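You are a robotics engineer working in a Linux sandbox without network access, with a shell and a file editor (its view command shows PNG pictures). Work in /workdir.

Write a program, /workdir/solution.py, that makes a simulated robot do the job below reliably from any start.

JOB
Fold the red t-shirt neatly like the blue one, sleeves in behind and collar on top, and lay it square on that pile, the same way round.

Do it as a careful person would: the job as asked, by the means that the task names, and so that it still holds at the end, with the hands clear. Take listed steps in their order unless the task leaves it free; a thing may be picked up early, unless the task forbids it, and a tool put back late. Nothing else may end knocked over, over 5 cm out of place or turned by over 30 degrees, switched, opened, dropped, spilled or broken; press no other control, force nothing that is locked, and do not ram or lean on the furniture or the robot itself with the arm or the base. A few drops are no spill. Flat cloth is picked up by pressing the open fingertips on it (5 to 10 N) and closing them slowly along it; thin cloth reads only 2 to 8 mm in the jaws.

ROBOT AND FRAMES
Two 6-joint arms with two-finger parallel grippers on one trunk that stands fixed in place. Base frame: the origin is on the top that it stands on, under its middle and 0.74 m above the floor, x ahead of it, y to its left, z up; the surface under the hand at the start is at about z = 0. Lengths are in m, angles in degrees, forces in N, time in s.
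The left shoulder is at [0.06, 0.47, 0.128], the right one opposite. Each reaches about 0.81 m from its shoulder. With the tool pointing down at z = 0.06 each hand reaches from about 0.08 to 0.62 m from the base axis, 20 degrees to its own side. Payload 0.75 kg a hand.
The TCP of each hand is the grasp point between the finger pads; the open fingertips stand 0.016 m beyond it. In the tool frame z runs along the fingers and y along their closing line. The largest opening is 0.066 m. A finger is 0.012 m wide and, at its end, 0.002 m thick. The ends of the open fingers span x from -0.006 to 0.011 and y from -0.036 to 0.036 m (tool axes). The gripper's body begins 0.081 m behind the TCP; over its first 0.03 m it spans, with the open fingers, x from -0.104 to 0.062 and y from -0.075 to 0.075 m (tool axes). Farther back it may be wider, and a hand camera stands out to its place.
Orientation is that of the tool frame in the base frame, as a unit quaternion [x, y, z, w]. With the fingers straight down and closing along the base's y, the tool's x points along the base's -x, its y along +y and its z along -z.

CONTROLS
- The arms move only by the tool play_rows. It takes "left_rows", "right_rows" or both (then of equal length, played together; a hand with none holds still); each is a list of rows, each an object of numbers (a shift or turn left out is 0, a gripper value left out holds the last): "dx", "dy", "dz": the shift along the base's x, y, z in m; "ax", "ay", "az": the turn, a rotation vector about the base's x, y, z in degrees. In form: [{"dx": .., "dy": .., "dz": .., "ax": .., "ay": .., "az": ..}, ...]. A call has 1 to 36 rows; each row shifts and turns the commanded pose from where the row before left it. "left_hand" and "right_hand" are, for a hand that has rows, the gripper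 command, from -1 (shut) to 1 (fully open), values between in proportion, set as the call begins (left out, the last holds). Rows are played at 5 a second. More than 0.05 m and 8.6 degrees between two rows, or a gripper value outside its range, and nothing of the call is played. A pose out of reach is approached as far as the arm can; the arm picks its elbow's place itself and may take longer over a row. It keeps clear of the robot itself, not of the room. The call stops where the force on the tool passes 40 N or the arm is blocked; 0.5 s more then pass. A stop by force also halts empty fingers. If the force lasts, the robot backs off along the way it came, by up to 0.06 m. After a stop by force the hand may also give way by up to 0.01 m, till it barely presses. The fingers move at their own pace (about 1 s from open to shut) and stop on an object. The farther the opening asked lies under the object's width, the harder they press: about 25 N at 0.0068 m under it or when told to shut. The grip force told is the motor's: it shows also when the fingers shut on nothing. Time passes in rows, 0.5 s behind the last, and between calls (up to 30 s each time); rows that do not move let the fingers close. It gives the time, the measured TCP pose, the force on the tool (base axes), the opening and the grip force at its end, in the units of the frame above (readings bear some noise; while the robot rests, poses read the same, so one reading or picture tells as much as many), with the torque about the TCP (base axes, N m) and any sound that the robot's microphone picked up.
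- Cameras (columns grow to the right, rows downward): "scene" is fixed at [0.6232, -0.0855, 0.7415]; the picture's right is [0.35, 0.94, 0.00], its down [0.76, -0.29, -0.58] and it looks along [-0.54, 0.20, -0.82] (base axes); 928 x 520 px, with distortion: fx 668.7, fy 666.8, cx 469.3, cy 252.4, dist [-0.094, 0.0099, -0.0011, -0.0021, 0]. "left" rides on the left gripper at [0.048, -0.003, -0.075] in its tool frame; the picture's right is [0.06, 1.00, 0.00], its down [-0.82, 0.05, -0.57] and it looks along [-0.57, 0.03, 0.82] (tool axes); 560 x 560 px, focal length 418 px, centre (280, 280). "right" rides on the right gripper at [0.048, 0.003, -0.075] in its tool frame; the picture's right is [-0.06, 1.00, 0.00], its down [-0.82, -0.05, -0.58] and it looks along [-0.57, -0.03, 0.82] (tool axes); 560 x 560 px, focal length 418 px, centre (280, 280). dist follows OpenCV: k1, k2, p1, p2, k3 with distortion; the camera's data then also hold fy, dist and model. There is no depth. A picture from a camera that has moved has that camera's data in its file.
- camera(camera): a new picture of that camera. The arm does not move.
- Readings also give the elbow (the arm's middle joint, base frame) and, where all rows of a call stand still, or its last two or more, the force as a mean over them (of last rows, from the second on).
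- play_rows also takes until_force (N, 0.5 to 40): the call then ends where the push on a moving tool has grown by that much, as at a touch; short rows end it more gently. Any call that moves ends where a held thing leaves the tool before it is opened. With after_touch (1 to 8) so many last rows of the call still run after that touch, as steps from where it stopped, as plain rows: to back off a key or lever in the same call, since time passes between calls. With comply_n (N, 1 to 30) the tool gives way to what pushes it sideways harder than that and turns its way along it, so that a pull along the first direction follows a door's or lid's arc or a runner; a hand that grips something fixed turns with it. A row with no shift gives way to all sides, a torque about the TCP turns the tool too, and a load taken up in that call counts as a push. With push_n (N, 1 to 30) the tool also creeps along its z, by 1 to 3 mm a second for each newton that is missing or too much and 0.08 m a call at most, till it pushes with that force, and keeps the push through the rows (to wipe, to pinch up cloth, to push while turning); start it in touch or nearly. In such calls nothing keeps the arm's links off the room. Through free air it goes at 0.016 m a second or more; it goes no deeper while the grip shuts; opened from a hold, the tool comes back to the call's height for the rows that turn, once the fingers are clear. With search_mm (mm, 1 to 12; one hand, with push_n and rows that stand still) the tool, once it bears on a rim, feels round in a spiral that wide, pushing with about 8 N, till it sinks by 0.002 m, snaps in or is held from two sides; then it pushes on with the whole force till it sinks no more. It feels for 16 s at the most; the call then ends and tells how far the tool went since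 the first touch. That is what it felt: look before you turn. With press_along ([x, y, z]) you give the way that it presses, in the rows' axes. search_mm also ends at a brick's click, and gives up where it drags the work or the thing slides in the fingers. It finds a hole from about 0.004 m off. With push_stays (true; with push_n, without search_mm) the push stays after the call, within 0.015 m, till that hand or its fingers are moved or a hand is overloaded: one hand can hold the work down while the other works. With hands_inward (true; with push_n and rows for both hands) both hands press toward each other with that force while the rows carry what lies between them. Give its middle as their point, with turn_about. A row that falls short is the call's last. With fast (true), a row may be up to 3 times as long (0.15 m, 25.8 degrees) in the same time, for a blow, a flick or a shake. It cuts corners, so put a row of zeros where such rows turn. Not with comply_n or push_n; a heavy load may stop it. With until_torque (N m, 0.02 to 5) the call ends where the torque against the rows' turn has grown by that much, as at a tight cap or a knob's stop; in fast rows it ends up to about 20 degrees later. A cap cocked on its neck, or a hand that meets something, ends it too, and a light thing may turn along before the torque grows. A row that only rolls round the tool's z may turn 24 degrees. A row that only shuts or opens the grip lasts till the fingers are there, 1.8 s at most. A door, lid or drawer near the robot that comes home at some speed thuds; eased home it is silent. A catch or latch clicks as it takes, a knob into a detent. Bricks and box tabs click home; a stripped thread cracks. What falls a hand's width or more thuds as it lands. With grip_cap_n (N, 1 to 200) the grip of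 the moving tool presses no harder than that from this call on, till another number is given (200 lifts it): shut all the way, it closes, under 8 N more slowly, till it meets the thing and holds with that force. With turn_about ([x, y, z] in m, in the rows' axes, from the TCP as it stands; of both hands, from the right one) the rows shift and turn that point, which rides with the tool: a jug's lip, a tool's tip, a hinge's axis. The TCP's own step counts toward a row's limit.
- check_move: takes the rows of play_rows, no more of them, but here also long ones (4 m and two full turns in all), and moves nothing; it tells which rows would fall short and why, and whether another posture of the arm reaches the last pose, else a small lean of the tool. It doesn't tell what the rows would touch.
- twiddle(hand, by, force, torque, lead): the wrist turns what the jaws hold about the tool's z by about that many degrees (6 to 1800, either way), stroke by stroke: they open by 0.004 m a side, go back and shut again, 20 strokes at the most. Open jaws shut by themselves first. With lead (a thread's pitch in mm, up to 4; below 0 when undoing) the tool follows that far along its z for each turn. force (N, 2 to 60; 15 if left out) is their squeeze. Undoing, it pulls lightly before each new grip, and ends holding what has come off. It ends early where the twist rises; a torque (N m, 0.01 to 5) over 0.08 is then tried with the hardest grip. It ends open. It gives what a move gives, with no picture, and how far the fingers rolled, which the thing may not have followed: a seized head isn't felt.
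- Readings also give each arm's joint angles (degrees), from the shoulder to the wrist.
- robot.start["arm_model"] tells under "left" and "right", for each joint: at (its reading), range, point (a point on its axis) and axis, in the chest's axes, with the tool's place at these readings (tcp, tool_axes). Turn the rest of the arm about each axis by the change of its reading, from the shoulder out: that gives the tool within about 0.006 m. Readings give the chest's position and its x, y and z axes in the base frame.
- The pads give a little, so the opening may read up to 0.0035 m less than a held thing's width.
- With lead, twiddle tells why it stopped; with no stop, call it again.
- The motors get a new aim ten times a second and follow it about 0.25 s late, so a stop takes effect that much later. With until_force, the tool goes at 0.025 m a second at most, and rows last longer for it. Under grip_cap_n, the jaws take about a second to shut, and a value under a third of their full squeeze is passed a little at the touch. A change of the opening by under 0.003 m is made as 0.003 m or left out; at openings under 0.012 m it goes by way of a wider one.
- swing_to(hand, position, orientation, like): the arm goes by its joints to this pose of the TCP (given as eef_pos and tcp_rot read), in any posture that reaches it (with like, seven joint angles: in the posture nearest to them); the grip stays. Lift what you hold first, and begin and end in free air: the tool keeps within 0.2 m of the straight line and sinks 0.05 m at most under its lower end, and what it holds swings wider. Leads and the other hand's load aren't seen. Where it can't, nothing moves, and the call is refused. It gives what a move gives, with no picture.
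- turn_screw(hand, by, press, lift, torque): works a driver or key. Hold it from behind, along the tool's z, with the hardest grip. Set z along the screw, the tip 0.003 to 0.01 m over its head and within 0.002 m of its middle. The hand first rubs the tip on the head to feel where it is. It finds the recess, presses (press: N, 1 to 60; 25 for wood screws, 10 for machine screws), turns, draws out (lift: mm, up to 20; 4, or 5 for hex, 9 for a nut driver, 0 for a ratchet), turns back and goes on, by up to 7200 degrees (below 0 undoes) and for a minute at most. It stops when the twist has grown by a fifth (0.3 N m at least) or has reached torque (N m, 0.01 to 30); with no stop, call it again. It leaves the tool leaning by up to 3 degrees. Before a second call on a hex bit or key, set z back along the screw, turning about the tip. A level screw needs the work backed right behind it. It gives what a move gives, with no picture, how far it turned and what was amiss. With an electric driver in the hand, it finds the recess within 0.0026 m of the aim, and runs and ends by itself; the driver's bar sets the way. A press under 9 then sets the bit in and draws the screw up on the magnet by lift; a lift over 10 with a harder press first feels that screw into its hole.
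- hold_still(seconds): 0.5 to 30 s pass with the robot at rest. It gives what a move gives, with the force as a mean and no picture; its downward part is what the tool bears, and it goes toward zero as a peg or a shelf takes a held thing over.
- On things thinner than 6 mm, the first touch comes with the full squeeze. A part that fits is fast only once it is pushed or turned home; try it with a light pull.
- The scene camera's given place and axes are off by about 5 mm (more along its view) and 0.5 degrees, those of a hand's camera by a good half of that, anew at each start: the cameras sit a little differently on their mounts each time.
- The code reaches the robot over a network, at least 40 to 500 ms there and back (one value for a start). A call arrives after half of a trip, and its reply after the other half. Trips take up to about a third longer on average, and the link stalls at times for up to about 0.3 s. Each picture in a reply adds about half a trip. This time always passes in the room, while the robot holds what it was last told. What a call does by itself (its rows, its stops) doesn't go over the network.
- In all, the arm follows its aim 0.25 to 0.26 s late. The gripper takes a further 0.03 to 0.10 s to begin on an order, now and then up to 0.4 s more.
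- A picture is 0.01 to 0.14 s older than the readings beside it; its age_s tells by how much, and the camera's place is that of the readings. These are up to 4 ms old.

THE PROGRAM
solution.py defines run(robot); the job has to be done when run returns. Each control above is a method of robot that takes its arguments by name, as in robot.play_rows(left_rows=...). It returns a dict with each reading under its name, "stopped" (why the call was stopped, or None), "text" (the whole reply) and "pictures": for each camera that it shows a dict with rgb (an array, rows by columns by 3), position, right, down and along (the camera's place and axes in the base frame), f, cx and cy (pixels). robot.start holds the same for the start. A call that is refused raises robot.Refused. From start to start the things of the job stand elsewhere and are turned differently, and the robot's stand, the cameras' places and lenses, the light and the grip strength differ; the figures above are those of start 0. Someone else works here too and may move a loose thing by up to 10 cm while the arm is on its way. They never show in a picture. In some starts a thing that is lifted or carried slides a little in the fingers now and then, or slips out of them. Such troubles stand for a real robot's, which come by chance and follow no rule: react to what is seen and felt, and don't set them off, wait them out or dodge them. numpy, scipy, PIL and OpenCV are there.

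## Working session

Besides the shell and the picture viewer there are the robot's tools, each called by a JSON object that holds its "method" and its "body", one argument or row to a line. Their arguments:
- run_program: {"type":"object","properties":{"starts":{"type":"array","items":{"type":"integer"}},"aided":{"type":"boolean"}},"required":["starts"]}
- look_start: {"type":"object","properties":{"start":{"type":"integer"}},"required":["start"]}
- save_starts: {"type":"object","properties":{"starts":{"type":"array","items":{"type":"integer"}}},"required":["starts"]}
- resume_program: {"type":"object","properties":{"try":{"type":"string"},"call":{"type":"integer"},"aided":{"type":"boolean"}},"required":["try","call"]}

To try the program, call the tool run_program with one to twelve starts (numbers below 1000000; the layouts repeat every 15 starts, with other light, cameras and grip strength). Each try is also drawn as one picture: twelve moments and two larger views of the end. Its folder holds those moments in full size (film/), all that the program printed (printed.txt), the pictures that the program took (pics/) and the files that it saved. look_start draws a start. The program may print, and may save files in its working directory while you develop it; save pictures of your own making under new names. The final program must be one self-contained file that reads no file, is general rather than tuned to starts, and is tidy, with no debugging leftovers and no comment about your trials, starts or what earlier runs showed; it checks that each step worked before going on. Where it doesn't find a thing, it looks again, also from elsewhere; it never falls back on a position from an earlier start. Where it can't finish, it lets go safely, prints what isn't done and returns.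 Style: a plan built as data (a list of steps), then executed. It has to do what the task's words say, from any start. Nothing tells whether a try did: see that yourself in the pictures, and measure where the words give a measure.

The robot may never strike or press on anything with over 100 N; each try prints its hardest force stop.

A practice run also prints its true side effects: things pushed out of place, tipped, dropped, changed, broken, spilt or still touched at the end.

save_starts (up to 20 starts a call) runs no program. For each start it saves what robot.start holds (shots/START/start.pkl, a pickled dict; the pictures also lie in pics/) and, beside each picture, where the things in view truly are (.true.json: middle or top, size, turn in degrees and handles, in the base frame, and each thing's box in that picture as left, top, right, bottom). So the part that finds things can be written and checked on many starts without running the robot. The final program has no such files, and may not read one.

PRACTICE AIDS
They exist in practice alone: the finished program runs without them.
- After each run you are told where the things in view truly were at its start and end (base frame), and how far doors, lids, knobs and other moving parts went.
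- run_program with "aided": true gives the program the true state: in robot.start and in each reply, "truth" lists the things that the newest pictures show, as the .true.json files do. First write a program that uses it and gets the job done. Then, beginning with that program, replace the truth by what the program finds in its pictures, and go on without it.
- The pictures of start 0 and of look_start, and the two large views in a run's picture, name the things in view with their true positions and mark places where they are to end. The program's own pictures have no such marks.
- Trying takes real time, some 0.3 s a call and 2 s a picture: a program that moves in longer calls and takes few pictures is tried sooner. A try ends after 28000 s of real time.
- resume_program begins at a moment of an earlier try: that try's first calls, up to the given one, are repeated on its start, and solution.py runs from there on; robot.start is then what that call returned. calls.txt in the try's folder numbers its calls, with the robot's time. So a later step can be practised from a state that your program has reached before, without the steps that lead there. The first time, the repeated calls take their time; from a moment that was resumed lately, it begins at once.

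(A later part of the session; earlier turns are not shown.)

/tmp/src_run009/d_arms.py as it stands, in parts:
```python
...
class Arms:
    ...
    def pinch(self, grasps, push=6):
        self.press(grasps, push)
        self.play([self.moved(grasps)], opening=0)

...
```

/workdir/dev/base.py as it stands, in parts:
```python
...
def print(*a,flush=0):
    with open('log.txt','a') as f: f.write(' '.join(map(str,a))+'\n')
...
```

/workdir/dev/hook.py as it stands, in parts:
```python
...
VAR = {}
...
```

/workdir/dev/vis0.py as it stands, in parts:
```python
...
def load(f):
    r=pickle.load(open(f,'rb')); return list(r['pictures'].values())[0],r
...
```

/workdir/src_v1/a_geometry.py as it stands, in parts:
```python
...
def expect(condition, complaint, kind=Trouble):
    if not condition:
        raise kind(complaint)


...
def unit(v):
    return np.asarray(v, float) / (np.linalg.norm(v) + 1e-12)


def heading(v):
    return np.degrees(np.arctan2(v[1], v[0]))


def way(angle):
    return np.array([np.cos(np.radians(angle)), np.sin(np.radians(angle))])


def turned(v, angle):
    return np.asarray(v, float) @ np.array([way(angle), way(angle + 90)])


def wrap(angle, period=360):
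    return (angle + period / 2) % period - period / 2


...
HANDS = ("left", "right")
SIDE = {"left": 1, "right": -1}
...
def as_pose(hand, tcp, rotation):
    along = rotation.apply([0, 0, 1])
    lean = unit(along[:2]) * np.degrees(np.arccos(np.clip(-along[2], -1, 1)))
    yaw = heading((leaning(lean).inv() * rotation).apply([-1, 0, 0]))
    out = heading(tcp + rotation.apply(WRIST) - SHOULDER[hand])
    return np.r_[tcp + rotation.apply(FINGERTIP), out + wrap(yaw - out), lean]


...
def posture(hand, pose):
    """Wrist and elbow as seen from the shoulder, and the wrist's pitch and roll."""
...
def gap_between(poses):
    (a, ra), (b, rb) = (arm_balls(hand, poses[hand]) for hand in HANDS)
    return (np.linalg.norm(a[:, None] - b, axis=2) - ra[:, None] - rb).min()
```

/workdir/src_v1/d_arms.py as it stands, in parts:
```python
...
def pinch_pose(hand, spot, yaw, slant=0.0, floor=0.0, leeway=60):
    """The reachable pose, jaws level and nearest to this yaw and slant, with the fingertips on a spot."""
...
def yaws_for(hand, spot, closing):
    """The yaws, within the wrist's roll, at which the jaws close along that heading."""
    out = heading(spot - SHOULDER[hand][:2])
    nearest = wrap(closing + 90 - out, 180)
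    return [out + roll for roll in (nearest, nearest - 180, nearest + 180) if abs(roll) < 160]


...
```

View /workdir/pics/m.png

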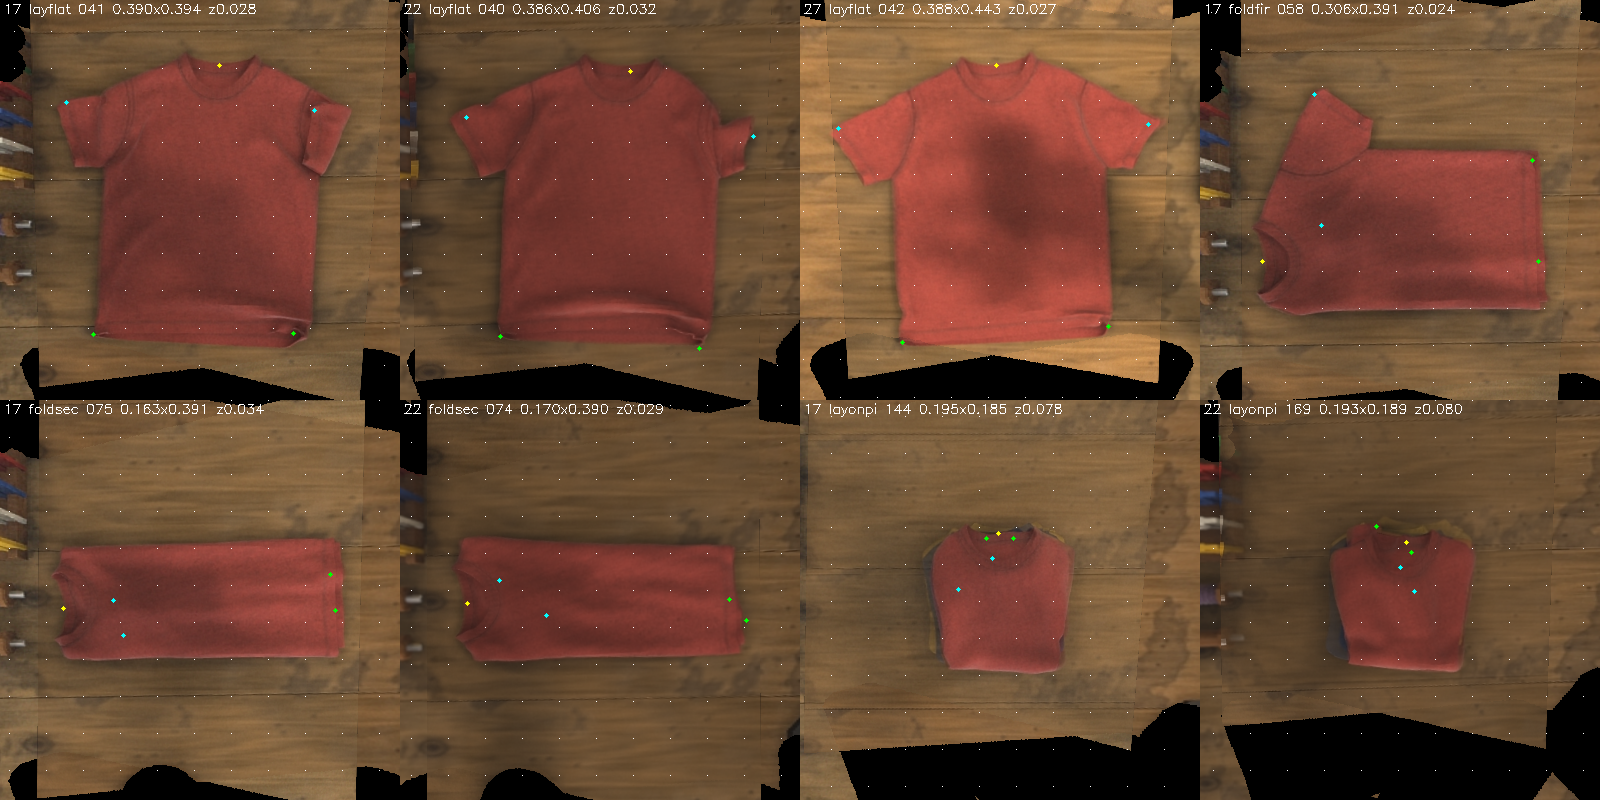

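```bash
cd /workdir
cat > src/e_carry.py <<'E'
# ---------------------------------------------------------------- carrying with two hands

class Station(collections.namedtuple("Station", "middle z spin tilt span inward", defaults=(0, 0 * X, None, 10))):
    """Where two hands hold the line between their pinches; with no inward, they lean as at the pinch."""

    def poses(self, grasps):
        line = (grasps["left"] - grasps["right"])[:2]
        along, span = turned(unit(line), self.spin), self.span or np.linalg.norm(line) - 0.003
        poses = {}
        for hand, grasp in grasps.items():
            lean = turned(grasp[4:], self.spin) if self.inward is None else -SIDE[hand] * along * self.inward
            poses[hand] = np.r_[self.middle + SIDE[hand] * along * span / 2, self.z, grasp[3] + self.spin, self.tilt + lean]
        return poses


class Swing(collections.namedtuple("Swing", "hinge ahead angle slack z tilt")):
    """Where two pinches are when they have gone so far round a fold line that lies at height z."""

    def poses(self, grasps):
        poses = {}
        for hand, grasp in grasps.items():
            radius = (self.hinge - grasp[:2]) @ self.ahead
            back, up = way(self.angle) * (radius - self.slack)
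            poses[hand] = grasp + np.r_[self.ahead * (radius - back), self.z + VAR.get("arch", 0.75) * up, 0, -self.ahead * self.tilt]
        return poses


def choose_grasps(spots, stations, inward, closing=None):
    """Pinches at two spots, by default across the line between them, that leave the wrists the most room."""
    along = unit(spots["left"] - spots["right"])
    closing = heading(along) + 90 if closing is None else heading(closing)
    options = []
    for yaws in itertools.product(*(yaws_for(hand, spots[hand], closing) for hand in HANDS)):
        for lean in range(inward, 46, 3):
            grasps = {hand: pinch_pose(hand, spots[hand], yaw, -SIDE[hand] * lean * (along @ way(yaw)))
                      for hand, yaw in zip(HANDS, yaws)}
            if gap_between(grasps) > 0.015:
                route = [grasps] + [at.poses(grasps) for at in stations]
                rolls = np.abs([[posture(hand, poses[hand])[3] for hand in HANDS] for poses in route]).max(0)
                if rolls.max() < 185:
                    options.append((rolls.sum() + 20 * np.maximum(rolls - 155, 0).sum() + 3 * lean, grasps))
                break
    expect(options, "there is no room for both hands")
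    return min(options, key=lambda option: option[0])[1]


def between_hands(a, b):
    """Two spots, each given to the hand on its side."""
    return dict(zip(HANDS, sorted((a, b), key=lambda spot: -spot[1])))


def span_of(spots):
    return np.linalg.norm(spots["left"] - spots["right"])


def spin_to(spots, up):
    """The turn that brings the line between two spots square to a direction."""
    return wrap(heading(up) + 90 - heading(spots["left"] - spots["right"]))
E
grep -n "foldacross #" runs/011_start18/log.txt | head -30 | cut -c1-260; grep -n "foldacross #\|layonpile #" runs/011_start17/log.txt | cut -c1-220; python3 - <<'E'
import pickle,numpy as np
np.set_printoptions(precision=3,suppress=True)
s=pickle.load(open('/workdir/shots/0/start.pkl','rb')); print(s['arm_model']['right'])
E
```

```text
82:[750] foldacross #76 t135 l [ 0.222 -0.1    0.157] [-3 30 -8] e [-6  5 -3] F [-1 10 -3] w59.7 r [ 0.328 -0.104  0.164] [182 -29  -2] e [-7 -2  4] F [-6 -6 -3] w60.0 
83:[752] foldacross #77 t136 l [ 0.224 -0.106  0.063] [-4 30 -2] e [-5  0  3] F [-1  6  0] w59.7 r [ 0.333 -0.1    0.066] [183 -29  -1] e [-2  2  6] F [1 1 0] w60.0 
86:[760] foldacross #80 t138 l [ 0.228 -0.106  0.014] [-3 30 -2] e [0 0 4] F [ 0 -2  1] w59.7 r [ 0.333 -0.103  0.009] [182 -30  -1] e [-2 -1 -1] F [0 1 1] w60.0 
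87:[771] foldacross #81 t139 l [ 0.23  -0.108  0.009] [-3 30 -3] e [ 1 -2 -5] F [ 0 -2  8] w59.5 r [ 0.333 -0.102  0.006] [182 -30  -1] e [ 0  1 -3] F [ 0 -1  9] w60.0 
88:[785] foldacross #82 t140 l [ 0.23  -0.108  0.009] [-3 31 -3] e [ 0 -1  0] F [-2  1  9] w59.5 r [ 0.333 -0.102  0.006] [182 -30  -1] e [0 0 0] F [ 0  0 10] w60.0 
89:[896] foldacross #83 t146 l [ 0.231 -0.108  0.009] [-3 31 -3] e [1 0 0] F [0 0 9] w6.5 r [ 0.334 -0.102  0.006] [182 -30   0] e [ 1  0 -1] F [ 5  3 10] w8.3 
90:[972] foldacross #84 t152 l [ 0.466 -0.034  0.205] [-94   7 -41] e [ -4  -1 -17] F [-7  6 -3] w6.5 r [ 0.468 -0.131  0.205] [91 -2 29] e [ -1   5 -17] F [7 6 2] w6.7 
91:[1002] foldacross #86 t155 l [ 0.273 -0.034  0.022] [-96  18 -34] e [1 0 7] F [ 2 -6  1] w6.5 r [ 0.27  -0.137  0.032] [75 22 34] e [-3 -1 17] F [2 3 0] w6.5 
92:[1047] foldacross #88 t161 l [ 0.271 -0.03   0.018] [-96  18 -34] e [-2  3 -4] F [ 0 -2  0] w25.5 r [ 0.269 -0.139  0.03 ] [75 22 34] e [-1 -2 -2] F [1 1 0] w24.5 
93:[1056] foldacross #89 t162 l [ 0.246 -0.029  0.024] [-95  18 -33] e [ 25   1 -74] F [ 2 -4 -2] w25.5 r [ 0.267 -0.141  0.028] [75 22 34] e [ 48  -2 -82] F [ 1  3 -1] w24.5  right hand out of reach, approached as far as the arm can: row 1 (row 1: the arm can
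95:[1066] foldacross #90 t163 l [ 0.245 -0.029  0.023] [-95  18 -33] e [-1  1  0] F [ 0 -5 -2] w65.5 r [ 0.268 -0.141  0.028] [74 22 34] e [0 0 0] F [ 2  3 -1] w66.0 
96:[1070] foldacross #91 t164 l [ 0.244 -0.026  0.061] [-96  18 -32] e [ -1   2 -89] F [ 1  0 -3] w65.5 r [ 0.266 -0.141  0.027] [74 21 33] e [  -1    0 -123] F [ 2  3 -1] w66.0  right hand out of reach, approached as far as the arm can: row 1 (row 1: the arm 
332:[2856] foldacross #298 t539 l [ 0.214 -0.102  0.154] [-2 36 -8] e [-5  9 -6] F [-1  9 -2] w60.0 r [ 0.332 -0.113  0.169] [183 -26  -2] e [-6 -8  9] F [-2 -2  0] w60.0 
333:[2857] foldacross #299 t540 l [ 0.217 -0.11   0.063] [-3 36 -3] e [-3  0  3] F [-1 10 -1] w60.0 r [ 0.337 -0.102  0.062] [184 -27  -2] e [-1  3  2] F [1 1 2] w60.0 
336:[2863] foldacross #302 t542 l [ 0.217 -0.112  0.014] [-2 36 -2] e [-3 -1  4] F [ 0 -2  1] w60.0 r [ 0.339 -0.105  0.01 ] [183 -27  -2] e [0 0 0] F [1 2 2] w60.0 
337:[2878] foldacross #303 t543 l [ 0.218 -0.113  0.009] [-2 37 -2] e [ 1 -1 -5] F [0 0 5] w60.0 r [ 0.339 -0.104  0.005] [183 -27  -1] e [ 0  0 -5] F [ 1  1 10] w60.0 
338:[2891] foldacross #304 t544 l [ 0.219 -0.114  0.009] [-2 37 -2] e [ 1 -1  0] F [-2  3  8] w60.2 r [ 0.339 -0.104  0.005] [183 -27  -1] e [0 0 0] F [ 2  1 10] w60.0 
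339:[2920] foldacross #305 t547 l [ 0.222 -0.115  0.009] [-2 37 -3] e [ 3 -1  0] F [0 2 7] w4.0 r [ 0.338 -0.103  0.005] [183 -27  -1] e [0 1 0] F [0 2 9] w6.5 
340:[2982] foldacross #306 t553 l [ 0.464 -0.026  0.204] [-94   3 -42] e [ -6   1 -18] F [-7  6 -3] w3.7 r [ 0.472 -0.141  0.203] [90 -2 25] e [  2   2 -19] F [8 5 3] w5.7 
341:[3010] foldacross #308 t556 l [ 0.276 -0.026  0.023] [-95  17 -36] e [4 2 8] F [ 1 -3  1] w3.7 r [ 0.272 -0.146  0.031] [90 22 28] e [ 0 -4 16] F [1 2 1] w5.5 
342:[3020] foldacross #310 t557 l [ 0.276 -0.025  0.022] [-95  17 -36] e [ 0  0 -1] F [ 0 -1  1] w24.8 r [ 0.272 -0.147  0.03 ] [90 22 28] e [ 0 -1 -1] F [1 1 2] w24.5 
343:[3027] foldacross #311 t558 l [ 0.228 -0.022  0.089] [-95  17 -35] e [  2   3 -13] F [ 0  1 -3] w24.8 r [ 0.224 -0.155  0.102] [90 21 26] e [ 3 -8 -8] F [ 0 -1 -3] w24.5 
344:[3030] foldacross #312 t562 l [0.24  0.085 0.48 ] [ 79   4 -69] e [  0 -12   4] F [-1  0 -3] w66.0 r [ 0.301 -0.129  0.474] [-86   4  55] e [-1  8  2] F [-3 -2 -7] w66.0 
345:[3032] foldacross #314 truth {'corners': [[0.252, -0.173, 0.03], [0.427, -0.178, 0.013], [0.424, 0.009, 0.009], [0.267, 0.006, 0.017]], 'top_z': 0.043, 'own_corners': [[0.396, -0.041, 0.002], [0.385, -0.165, 0.002], [0.387, -0.084, 0.024], [0.38, -0.061, 0
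348:[3035] foldacross #315 t564 l [0.239 0.086 0.482] [ 79   4 -69] e [-1  0  2] F [-1 -1 -2] w66.0 r [ 0.3   -0.129  0.475] [-86   4  55] e [0 0 1] F [-4 -2 -6] w66.0 
349:[3036] foldacross #316 t565 l [0.239 0.086 0.482] [ 79   4 -69] e [0 0 0] F [ 0 -1 -3] w66.0 r [ 0.3   -0.129  0.475] [-86   4  55] e [0 0 0] F [-4 -2 -5] w66.0 
83:[794] foldacross #77 t150 l [ 0.218 -0.048  0.159] [ 0 32  1] e [-4  5 -1] F [-1  9 -2] w60.0 r [ 0.324 -0.06   0.166] [180 -29   6] e [-5 -7  6] F [-4 -5 -1] w60.0 
84:[797] foldacross #78 t151 l [ 0.218 -0.056  0.067] [-1 30 -1] e [-4 -2  7] F [ 0 -2  2] w60.0 r [ 0.328 -0.055  0.062] [180 -30   0] e [ 0 -2  2] F [-4 -3  0] w60.0 
87:[805] foldacross #81 t153 l [ 0.221 -0.054  0.013] [ 0 30 -1] e [-1  0  3] F [ 0 -2  6] w59.8 r [ 0.329 -0.052  0.013] [180 -30   0] e [0 1 3] F [1 0 4] w59.8 
88:[820] foldacross #82 t154 l [ 0.222 -0.055  0.012] [ 0 30 -1] e [ 1 -1 -1] F [-1 -3  8] w59.8 r [ 0.329 -0.051  0.011] [180 -30   0] e [ 0  1 -2] F [ 4  2 12] w59.5 
89:[909] foldacross #83 t160 l [ 0.225 -0.054  0.012] [ 0 31 -1] e [2 0 0] F [ 0 -1  9] w7.0 r [ 0.328 -0.05   0.011] [180 -30   1] e [-2  1  0] F [ 4  3 10] w6.6 
90:[991] foldacross #84 t166 l [0.469 0.014 0.205] [-89   4 -33] e [  0   2 -16] F [-6  5 -4] w6.7 r [ 0.467 -0.087  0.199] [91 -3 28] e [ -2   4 -22] F [-1  0 -2] w5.1 
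91:[1025] foldacross #86 t169 l [0.276 0.011 0.027] [-90  21 -35] e [ 4  0 12] F [ 0 -1  1] w6.7 r [ 0.282 -0.096  0.039] [90 22 35] e [ 9 -6 24] F [1 1 1] w5.0  right hand out of reach, approached as far as the arm can:
92:[1039] foldacross #88 t171 l [0.275 0.012 0.026] [-90  21 -35] e [-1  1 -1] F [0 0 1] w24.6 r [ 0.282 -0.097  0.039] [90 22 35] e [0 0 0] F [-1  0  2] w25.1 
93:[1048] foldacross #89 t172 l [0.224 0.017 0.09 ] [-91  20 -33] e [ -1   5 -15] F [ 0  0 -3] w24.6 r [ 0.231 -0.099  0.106] [90 21 34] e [ -1  -2 -12] F [ 0  0 -3] w25.0 
94:[1052] foldacross #90 t176 l [0.251 0.093 0.484] [ 82   5 -66] e [ 1 -9  8] F [-2  1 -4] w65.9 r [ 0.28  -0.114  0.481] [-84   4  59] e [1 6 8] F [-2  0 -1] w65.6 
95:[1055] foldacross #92 truth {'corners': [[0.249, 0.03, 0.028], [0.251, -0.108, 0.03], [0.413, -0.138, 0.009], [0.426, 0.036, 0.014]], 'top_z': 0.039, 'own_corners': [[0.415, -0.013, 0.022], [0.42, -0.08, 0.016], [0.40
135:[1260] layonpile #126 t249 l [0.334 0.157 0.472] [ 73  10 -71] e [ 7  1 -5] F [ 4 -1  4] w65.9 r [ 0.339 -0.167  0.481] [-76   9  70] e [-1  1  4] F [-4 -1 -4] w65.6 
136:[1262] layonpile #128 truth {'corners': [[0.43, 0.037, 0.023], [0.427, -0.099, 0.032], [0.588, -0.138, 0.008], [0.607, 0.039, 0.011]], 'top_z': 0.04, 'own_corners': [[0.596, -0.01, 0.014], [0.596, -0.075, 0.009], [0.
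138:[1268] layonpile #129 t255 l [0.425 0.026 0.157] [-89  -1 -30] e [-9  4 -3] F [-6  6 -2] w40.0 r [ 0.431 -0.091  0.159] [90 -2 30] e [-3 -5 -1] F [-4 -4 -2] w39.7 
139:[1270] layonpile #130 t257 l [0.436 0.02  0.066] [-91   1 -30] e [ 2 -1  6] F [ 1 -2  2] w40.0 r [ 0.436 -0.085  0.066] [91  0 30] e [2 0 6] F [0 0 1] w39.7 
142:[1279] layonpile #133 t258 l [0.434 0.018 0.013] [-90   0 -30] e [ 0 -3  3] F [1 0 4] w40.0 r [ 0.443 -0.081  0.027] [90  2 32] e [ 8  3 17] F [ 3  1 14] w38.9 
143:[1291] layonpile #134 t260 l [0.434 0.017 0.011] [-91   0 -31] e [ 0 -1 -2] F [0 0 7] w39.8 r [ 0.442 -0.081  0.025] [89  2 32] e [-1  0 -2] F [4 1 8] w39.0 
144:[1304] layonpile #135 t261 l [0.435 0.016 0.011] [-90   1 -31] e [ 1 -1  0] F [1 0 8] w39.8 r [ 0.442 -0.081  0.024] [89  2 32] e [0 0 0] F [ 3  1 10] w38.9 
145:[1325] layonpile #136 t263 l [0.438 0.017 0.011] [-90   1 -31] e [3 1 0] F [1 0 9] w5.8 r [ 0.435 -0.084  0.014] [90  0 31] e [ -6  -2 -10] F [1 0 5] w5.8 
146:[1368] layonpile #137 t266 l [ 0.416 -0.062  0.249] [-86  10 -42] e [ -5   1 -14] F [-2  2  1] w5.3 r [ 0.428 -0.16   0.25 ] [94 -3 29] e [  0   5 -13] F [6 4 2] w5.6 
147:[1410] layonpile #139 t269 l [ 0.228 -0.078  0.06 ] [-86  23 -37] e [5 0 3] F [ 2 -4  3] w5.4 r [ 0.23  -0.184  0.071] [94 12 29] e [-2 -4 15] F [1 1 0] w5.4 
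148:[1439] layonpile #141 t271 l [ 0.228 -0.078  0.06 ] [-86  23 -37] e [0 0 0] F [-1  0  0] w25.4 r [ 0.227 -0.187  0.066] [95 10 26] e [-3 -4 -5] F [-2 -4 -1] w24.5 
149:[1453] layonpile #142 t272 l [ 0.175 -0.077  0.12 ] [-86  23 -37] e [ -4   4 -20] F [ 1  0 -3] w25.4 r [ 0.18  -0.191  0.14 ] [94  6 18] e [ 3  0 -6] F [ 2  0 -2] w24.5 
150:[1457] layonpile #143 t276 l [0.24  0.085 0.487] [ 79   5 -71] e [  3 -10  10] F [-1  1 -4] w65.4 r [ 0.315 -0.141  0.476] [-85   4  55] e [1 6 3] F [-3 -2 -6] w65.9 
151:[1460] layonpile #145 truth {'corners': [[0.209, -0.198, 0.059], [0.372, -0.225, 0.037], [0.389, -0.054, 0.048], [0.211, -0.055, 0.051]], 'top_z': 0.078, 'own_corners': [[0.386, -0.109, 0.051], [0.386, -0.146, 0.053]
{'at': [50.32, 7.76, 0.0, 74.68, 0.17, 98.67, 49.9], 'range': [[-175.0, 175.0], [-104.0, 70.0], [0.0, 0.0], [2.0, 178.0], [-175.0, 175.0], [-105.0, 126.0], [-175.0, 175.0]], 'point': [[0.06, -0.47, -0.048], [0.06, -0.47, 0.0], [0.06, -0.47, 0.0], [0.1235, -0.3934, 0.2893], [0.2501, -0.2408, 0.3156], [0.3134, -0.1646, 0.3288], [0.3119, -0.1659, 0.224]], 'axis': [[0.0, 0.0, 1.0], [-0.7696, 0.6385, 0.0], [0.0, 0.0, 0.0], [-0.7696, 0.6385, 0.0], [0.633, 0.7629, 0.1317], [-0.7698, 0.6382, 0.003], [-0.0145, -0.0129, -0.9998]], 'slides': [False, False, False, False, False, False, False], 'tcp': [0.3106, -0.1671, 0.129], 'tool_axes': [[-0.9999, -0.0068, 0.0138], [-0.007, 0.9999, -0.0128], [-0.0137, -0.0129, -0.9998]]}
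```

```bash
cd /workdir/dev; cat lib.py | head -30; python3 - <<'E'
from lib import *
np.set_printoptions(precision=3,suppress=True)
for s,n in((18,87),(17,87),(18,309),(17,140)):
    f=glob.glob(f'/workdir/runs/011_start{s}/shot_{n:03d}*')[0]; r=pickle.load(open(f,'rb'))['last']
    p=as_pose('right',np.array(r['right_eef_pos']),Rotation.from_quat(r['right_tcp_rot']))
    print(s,r['right_joint angles'],posture('right',p)[2:])
E
sed -n 93p /workdir/runs/011_start18/log.txt | cut -c150-600
```

```text
import glob,pickle,sys,time,json
for _f in sorted(glob.glob('/workdir/src/*.py')): exec(compile(open(_f).read(),_f,'exec'))
np.set_printoptions(precision=3,suppress=True,linewidth=170)
def loadview(f):
    r=pickle.load(open(f,'rb')); c,p=list(r['pictures'].items())[0]
    v=View(p) if c=='scene' else View(p,r['last'][c+'_eef_pos'],r['last'][c+'_width'])
    v.truth={t['name']:t for t in r.get('truth') or []}; v.name=f.split('shot_')[1][:-4]; v.last=r['last']; v.cam=c
    return v
def startviews(s):
    S=pickle.load(open(f'/workdir/shots/{s}/start.pkl','rb'))
    return {c:View(p) if c=='scene' else View(p,S[c+'_eef_pos'],S[c+'_width']) for c,p in S['pictures'].items()}
def show(ims,cols,labels=None,flip=True,scale=1):
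    o=[]
    for k,i in enumerate(ims):
        i=np.clip(i,0,255).astype(np.uint8)
        if i.ndim==2: i=np.dstack([i]*3)
        i=np.ascontiguousarray(i[::-1,::-1] if flip else i)
        if scale!=1: i=cv2.resize(i,None,fx=scale,fy=scale,interpolation=cv2.INTER_AREA if scale<1 else cv2.INTER_CUBIC)
        if labels: cv2.putText(i,labels[k],(3,13),0,.45,(255,255,255),1)
        o.append(i)
    while len(o)%cols: o.append(o[0]*0)
    cv2.imwrite('/workdir/pics/m.png',np.vstack([np.hstack(o[i:i+cols]) for i in range(0,len(o),cols)])[...,::-1])
def dot(im,g,xy,col=(0,255,0),r=2):
    p=(np.array(xy)[:2]-g.low)/g.cell; cv2.circle(im,(int(round(p[1])),int(round(p[0]))),r,col,-1)
def note(*a): pass
18 [58.2, 0.6, 0.0, 139.5, 41.2, -1.0, -58.2] (np.float64(1.0798453694784136), np.float64(130.08480049747862))
17 [60.1, 5.4, 0.0, 131.1, -28.5, 2.8, -1.6] (np.float64(2.873646597835292), np.float64(-0.07079462722408181))
18 [59.4, 0.1, 0.0, 136.8, -27.5, 9.4, -4.7] (np.float64(9.381888280488782), np.float64(-4.342912636484556))
17 [55.7, -14.8, 0.0, 141.0, 15.0, 23.6, -50.9] (np.float64(23.61228051621643), np.float64(-51.04745069884326))
82] F [ 1  3 -1] w24.5  right hand out of reach, approached as far as the arm can: row 1 (row 1: the arm can't take that pose from this posture; short by 0.028 m and 0.0 degrees)
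```

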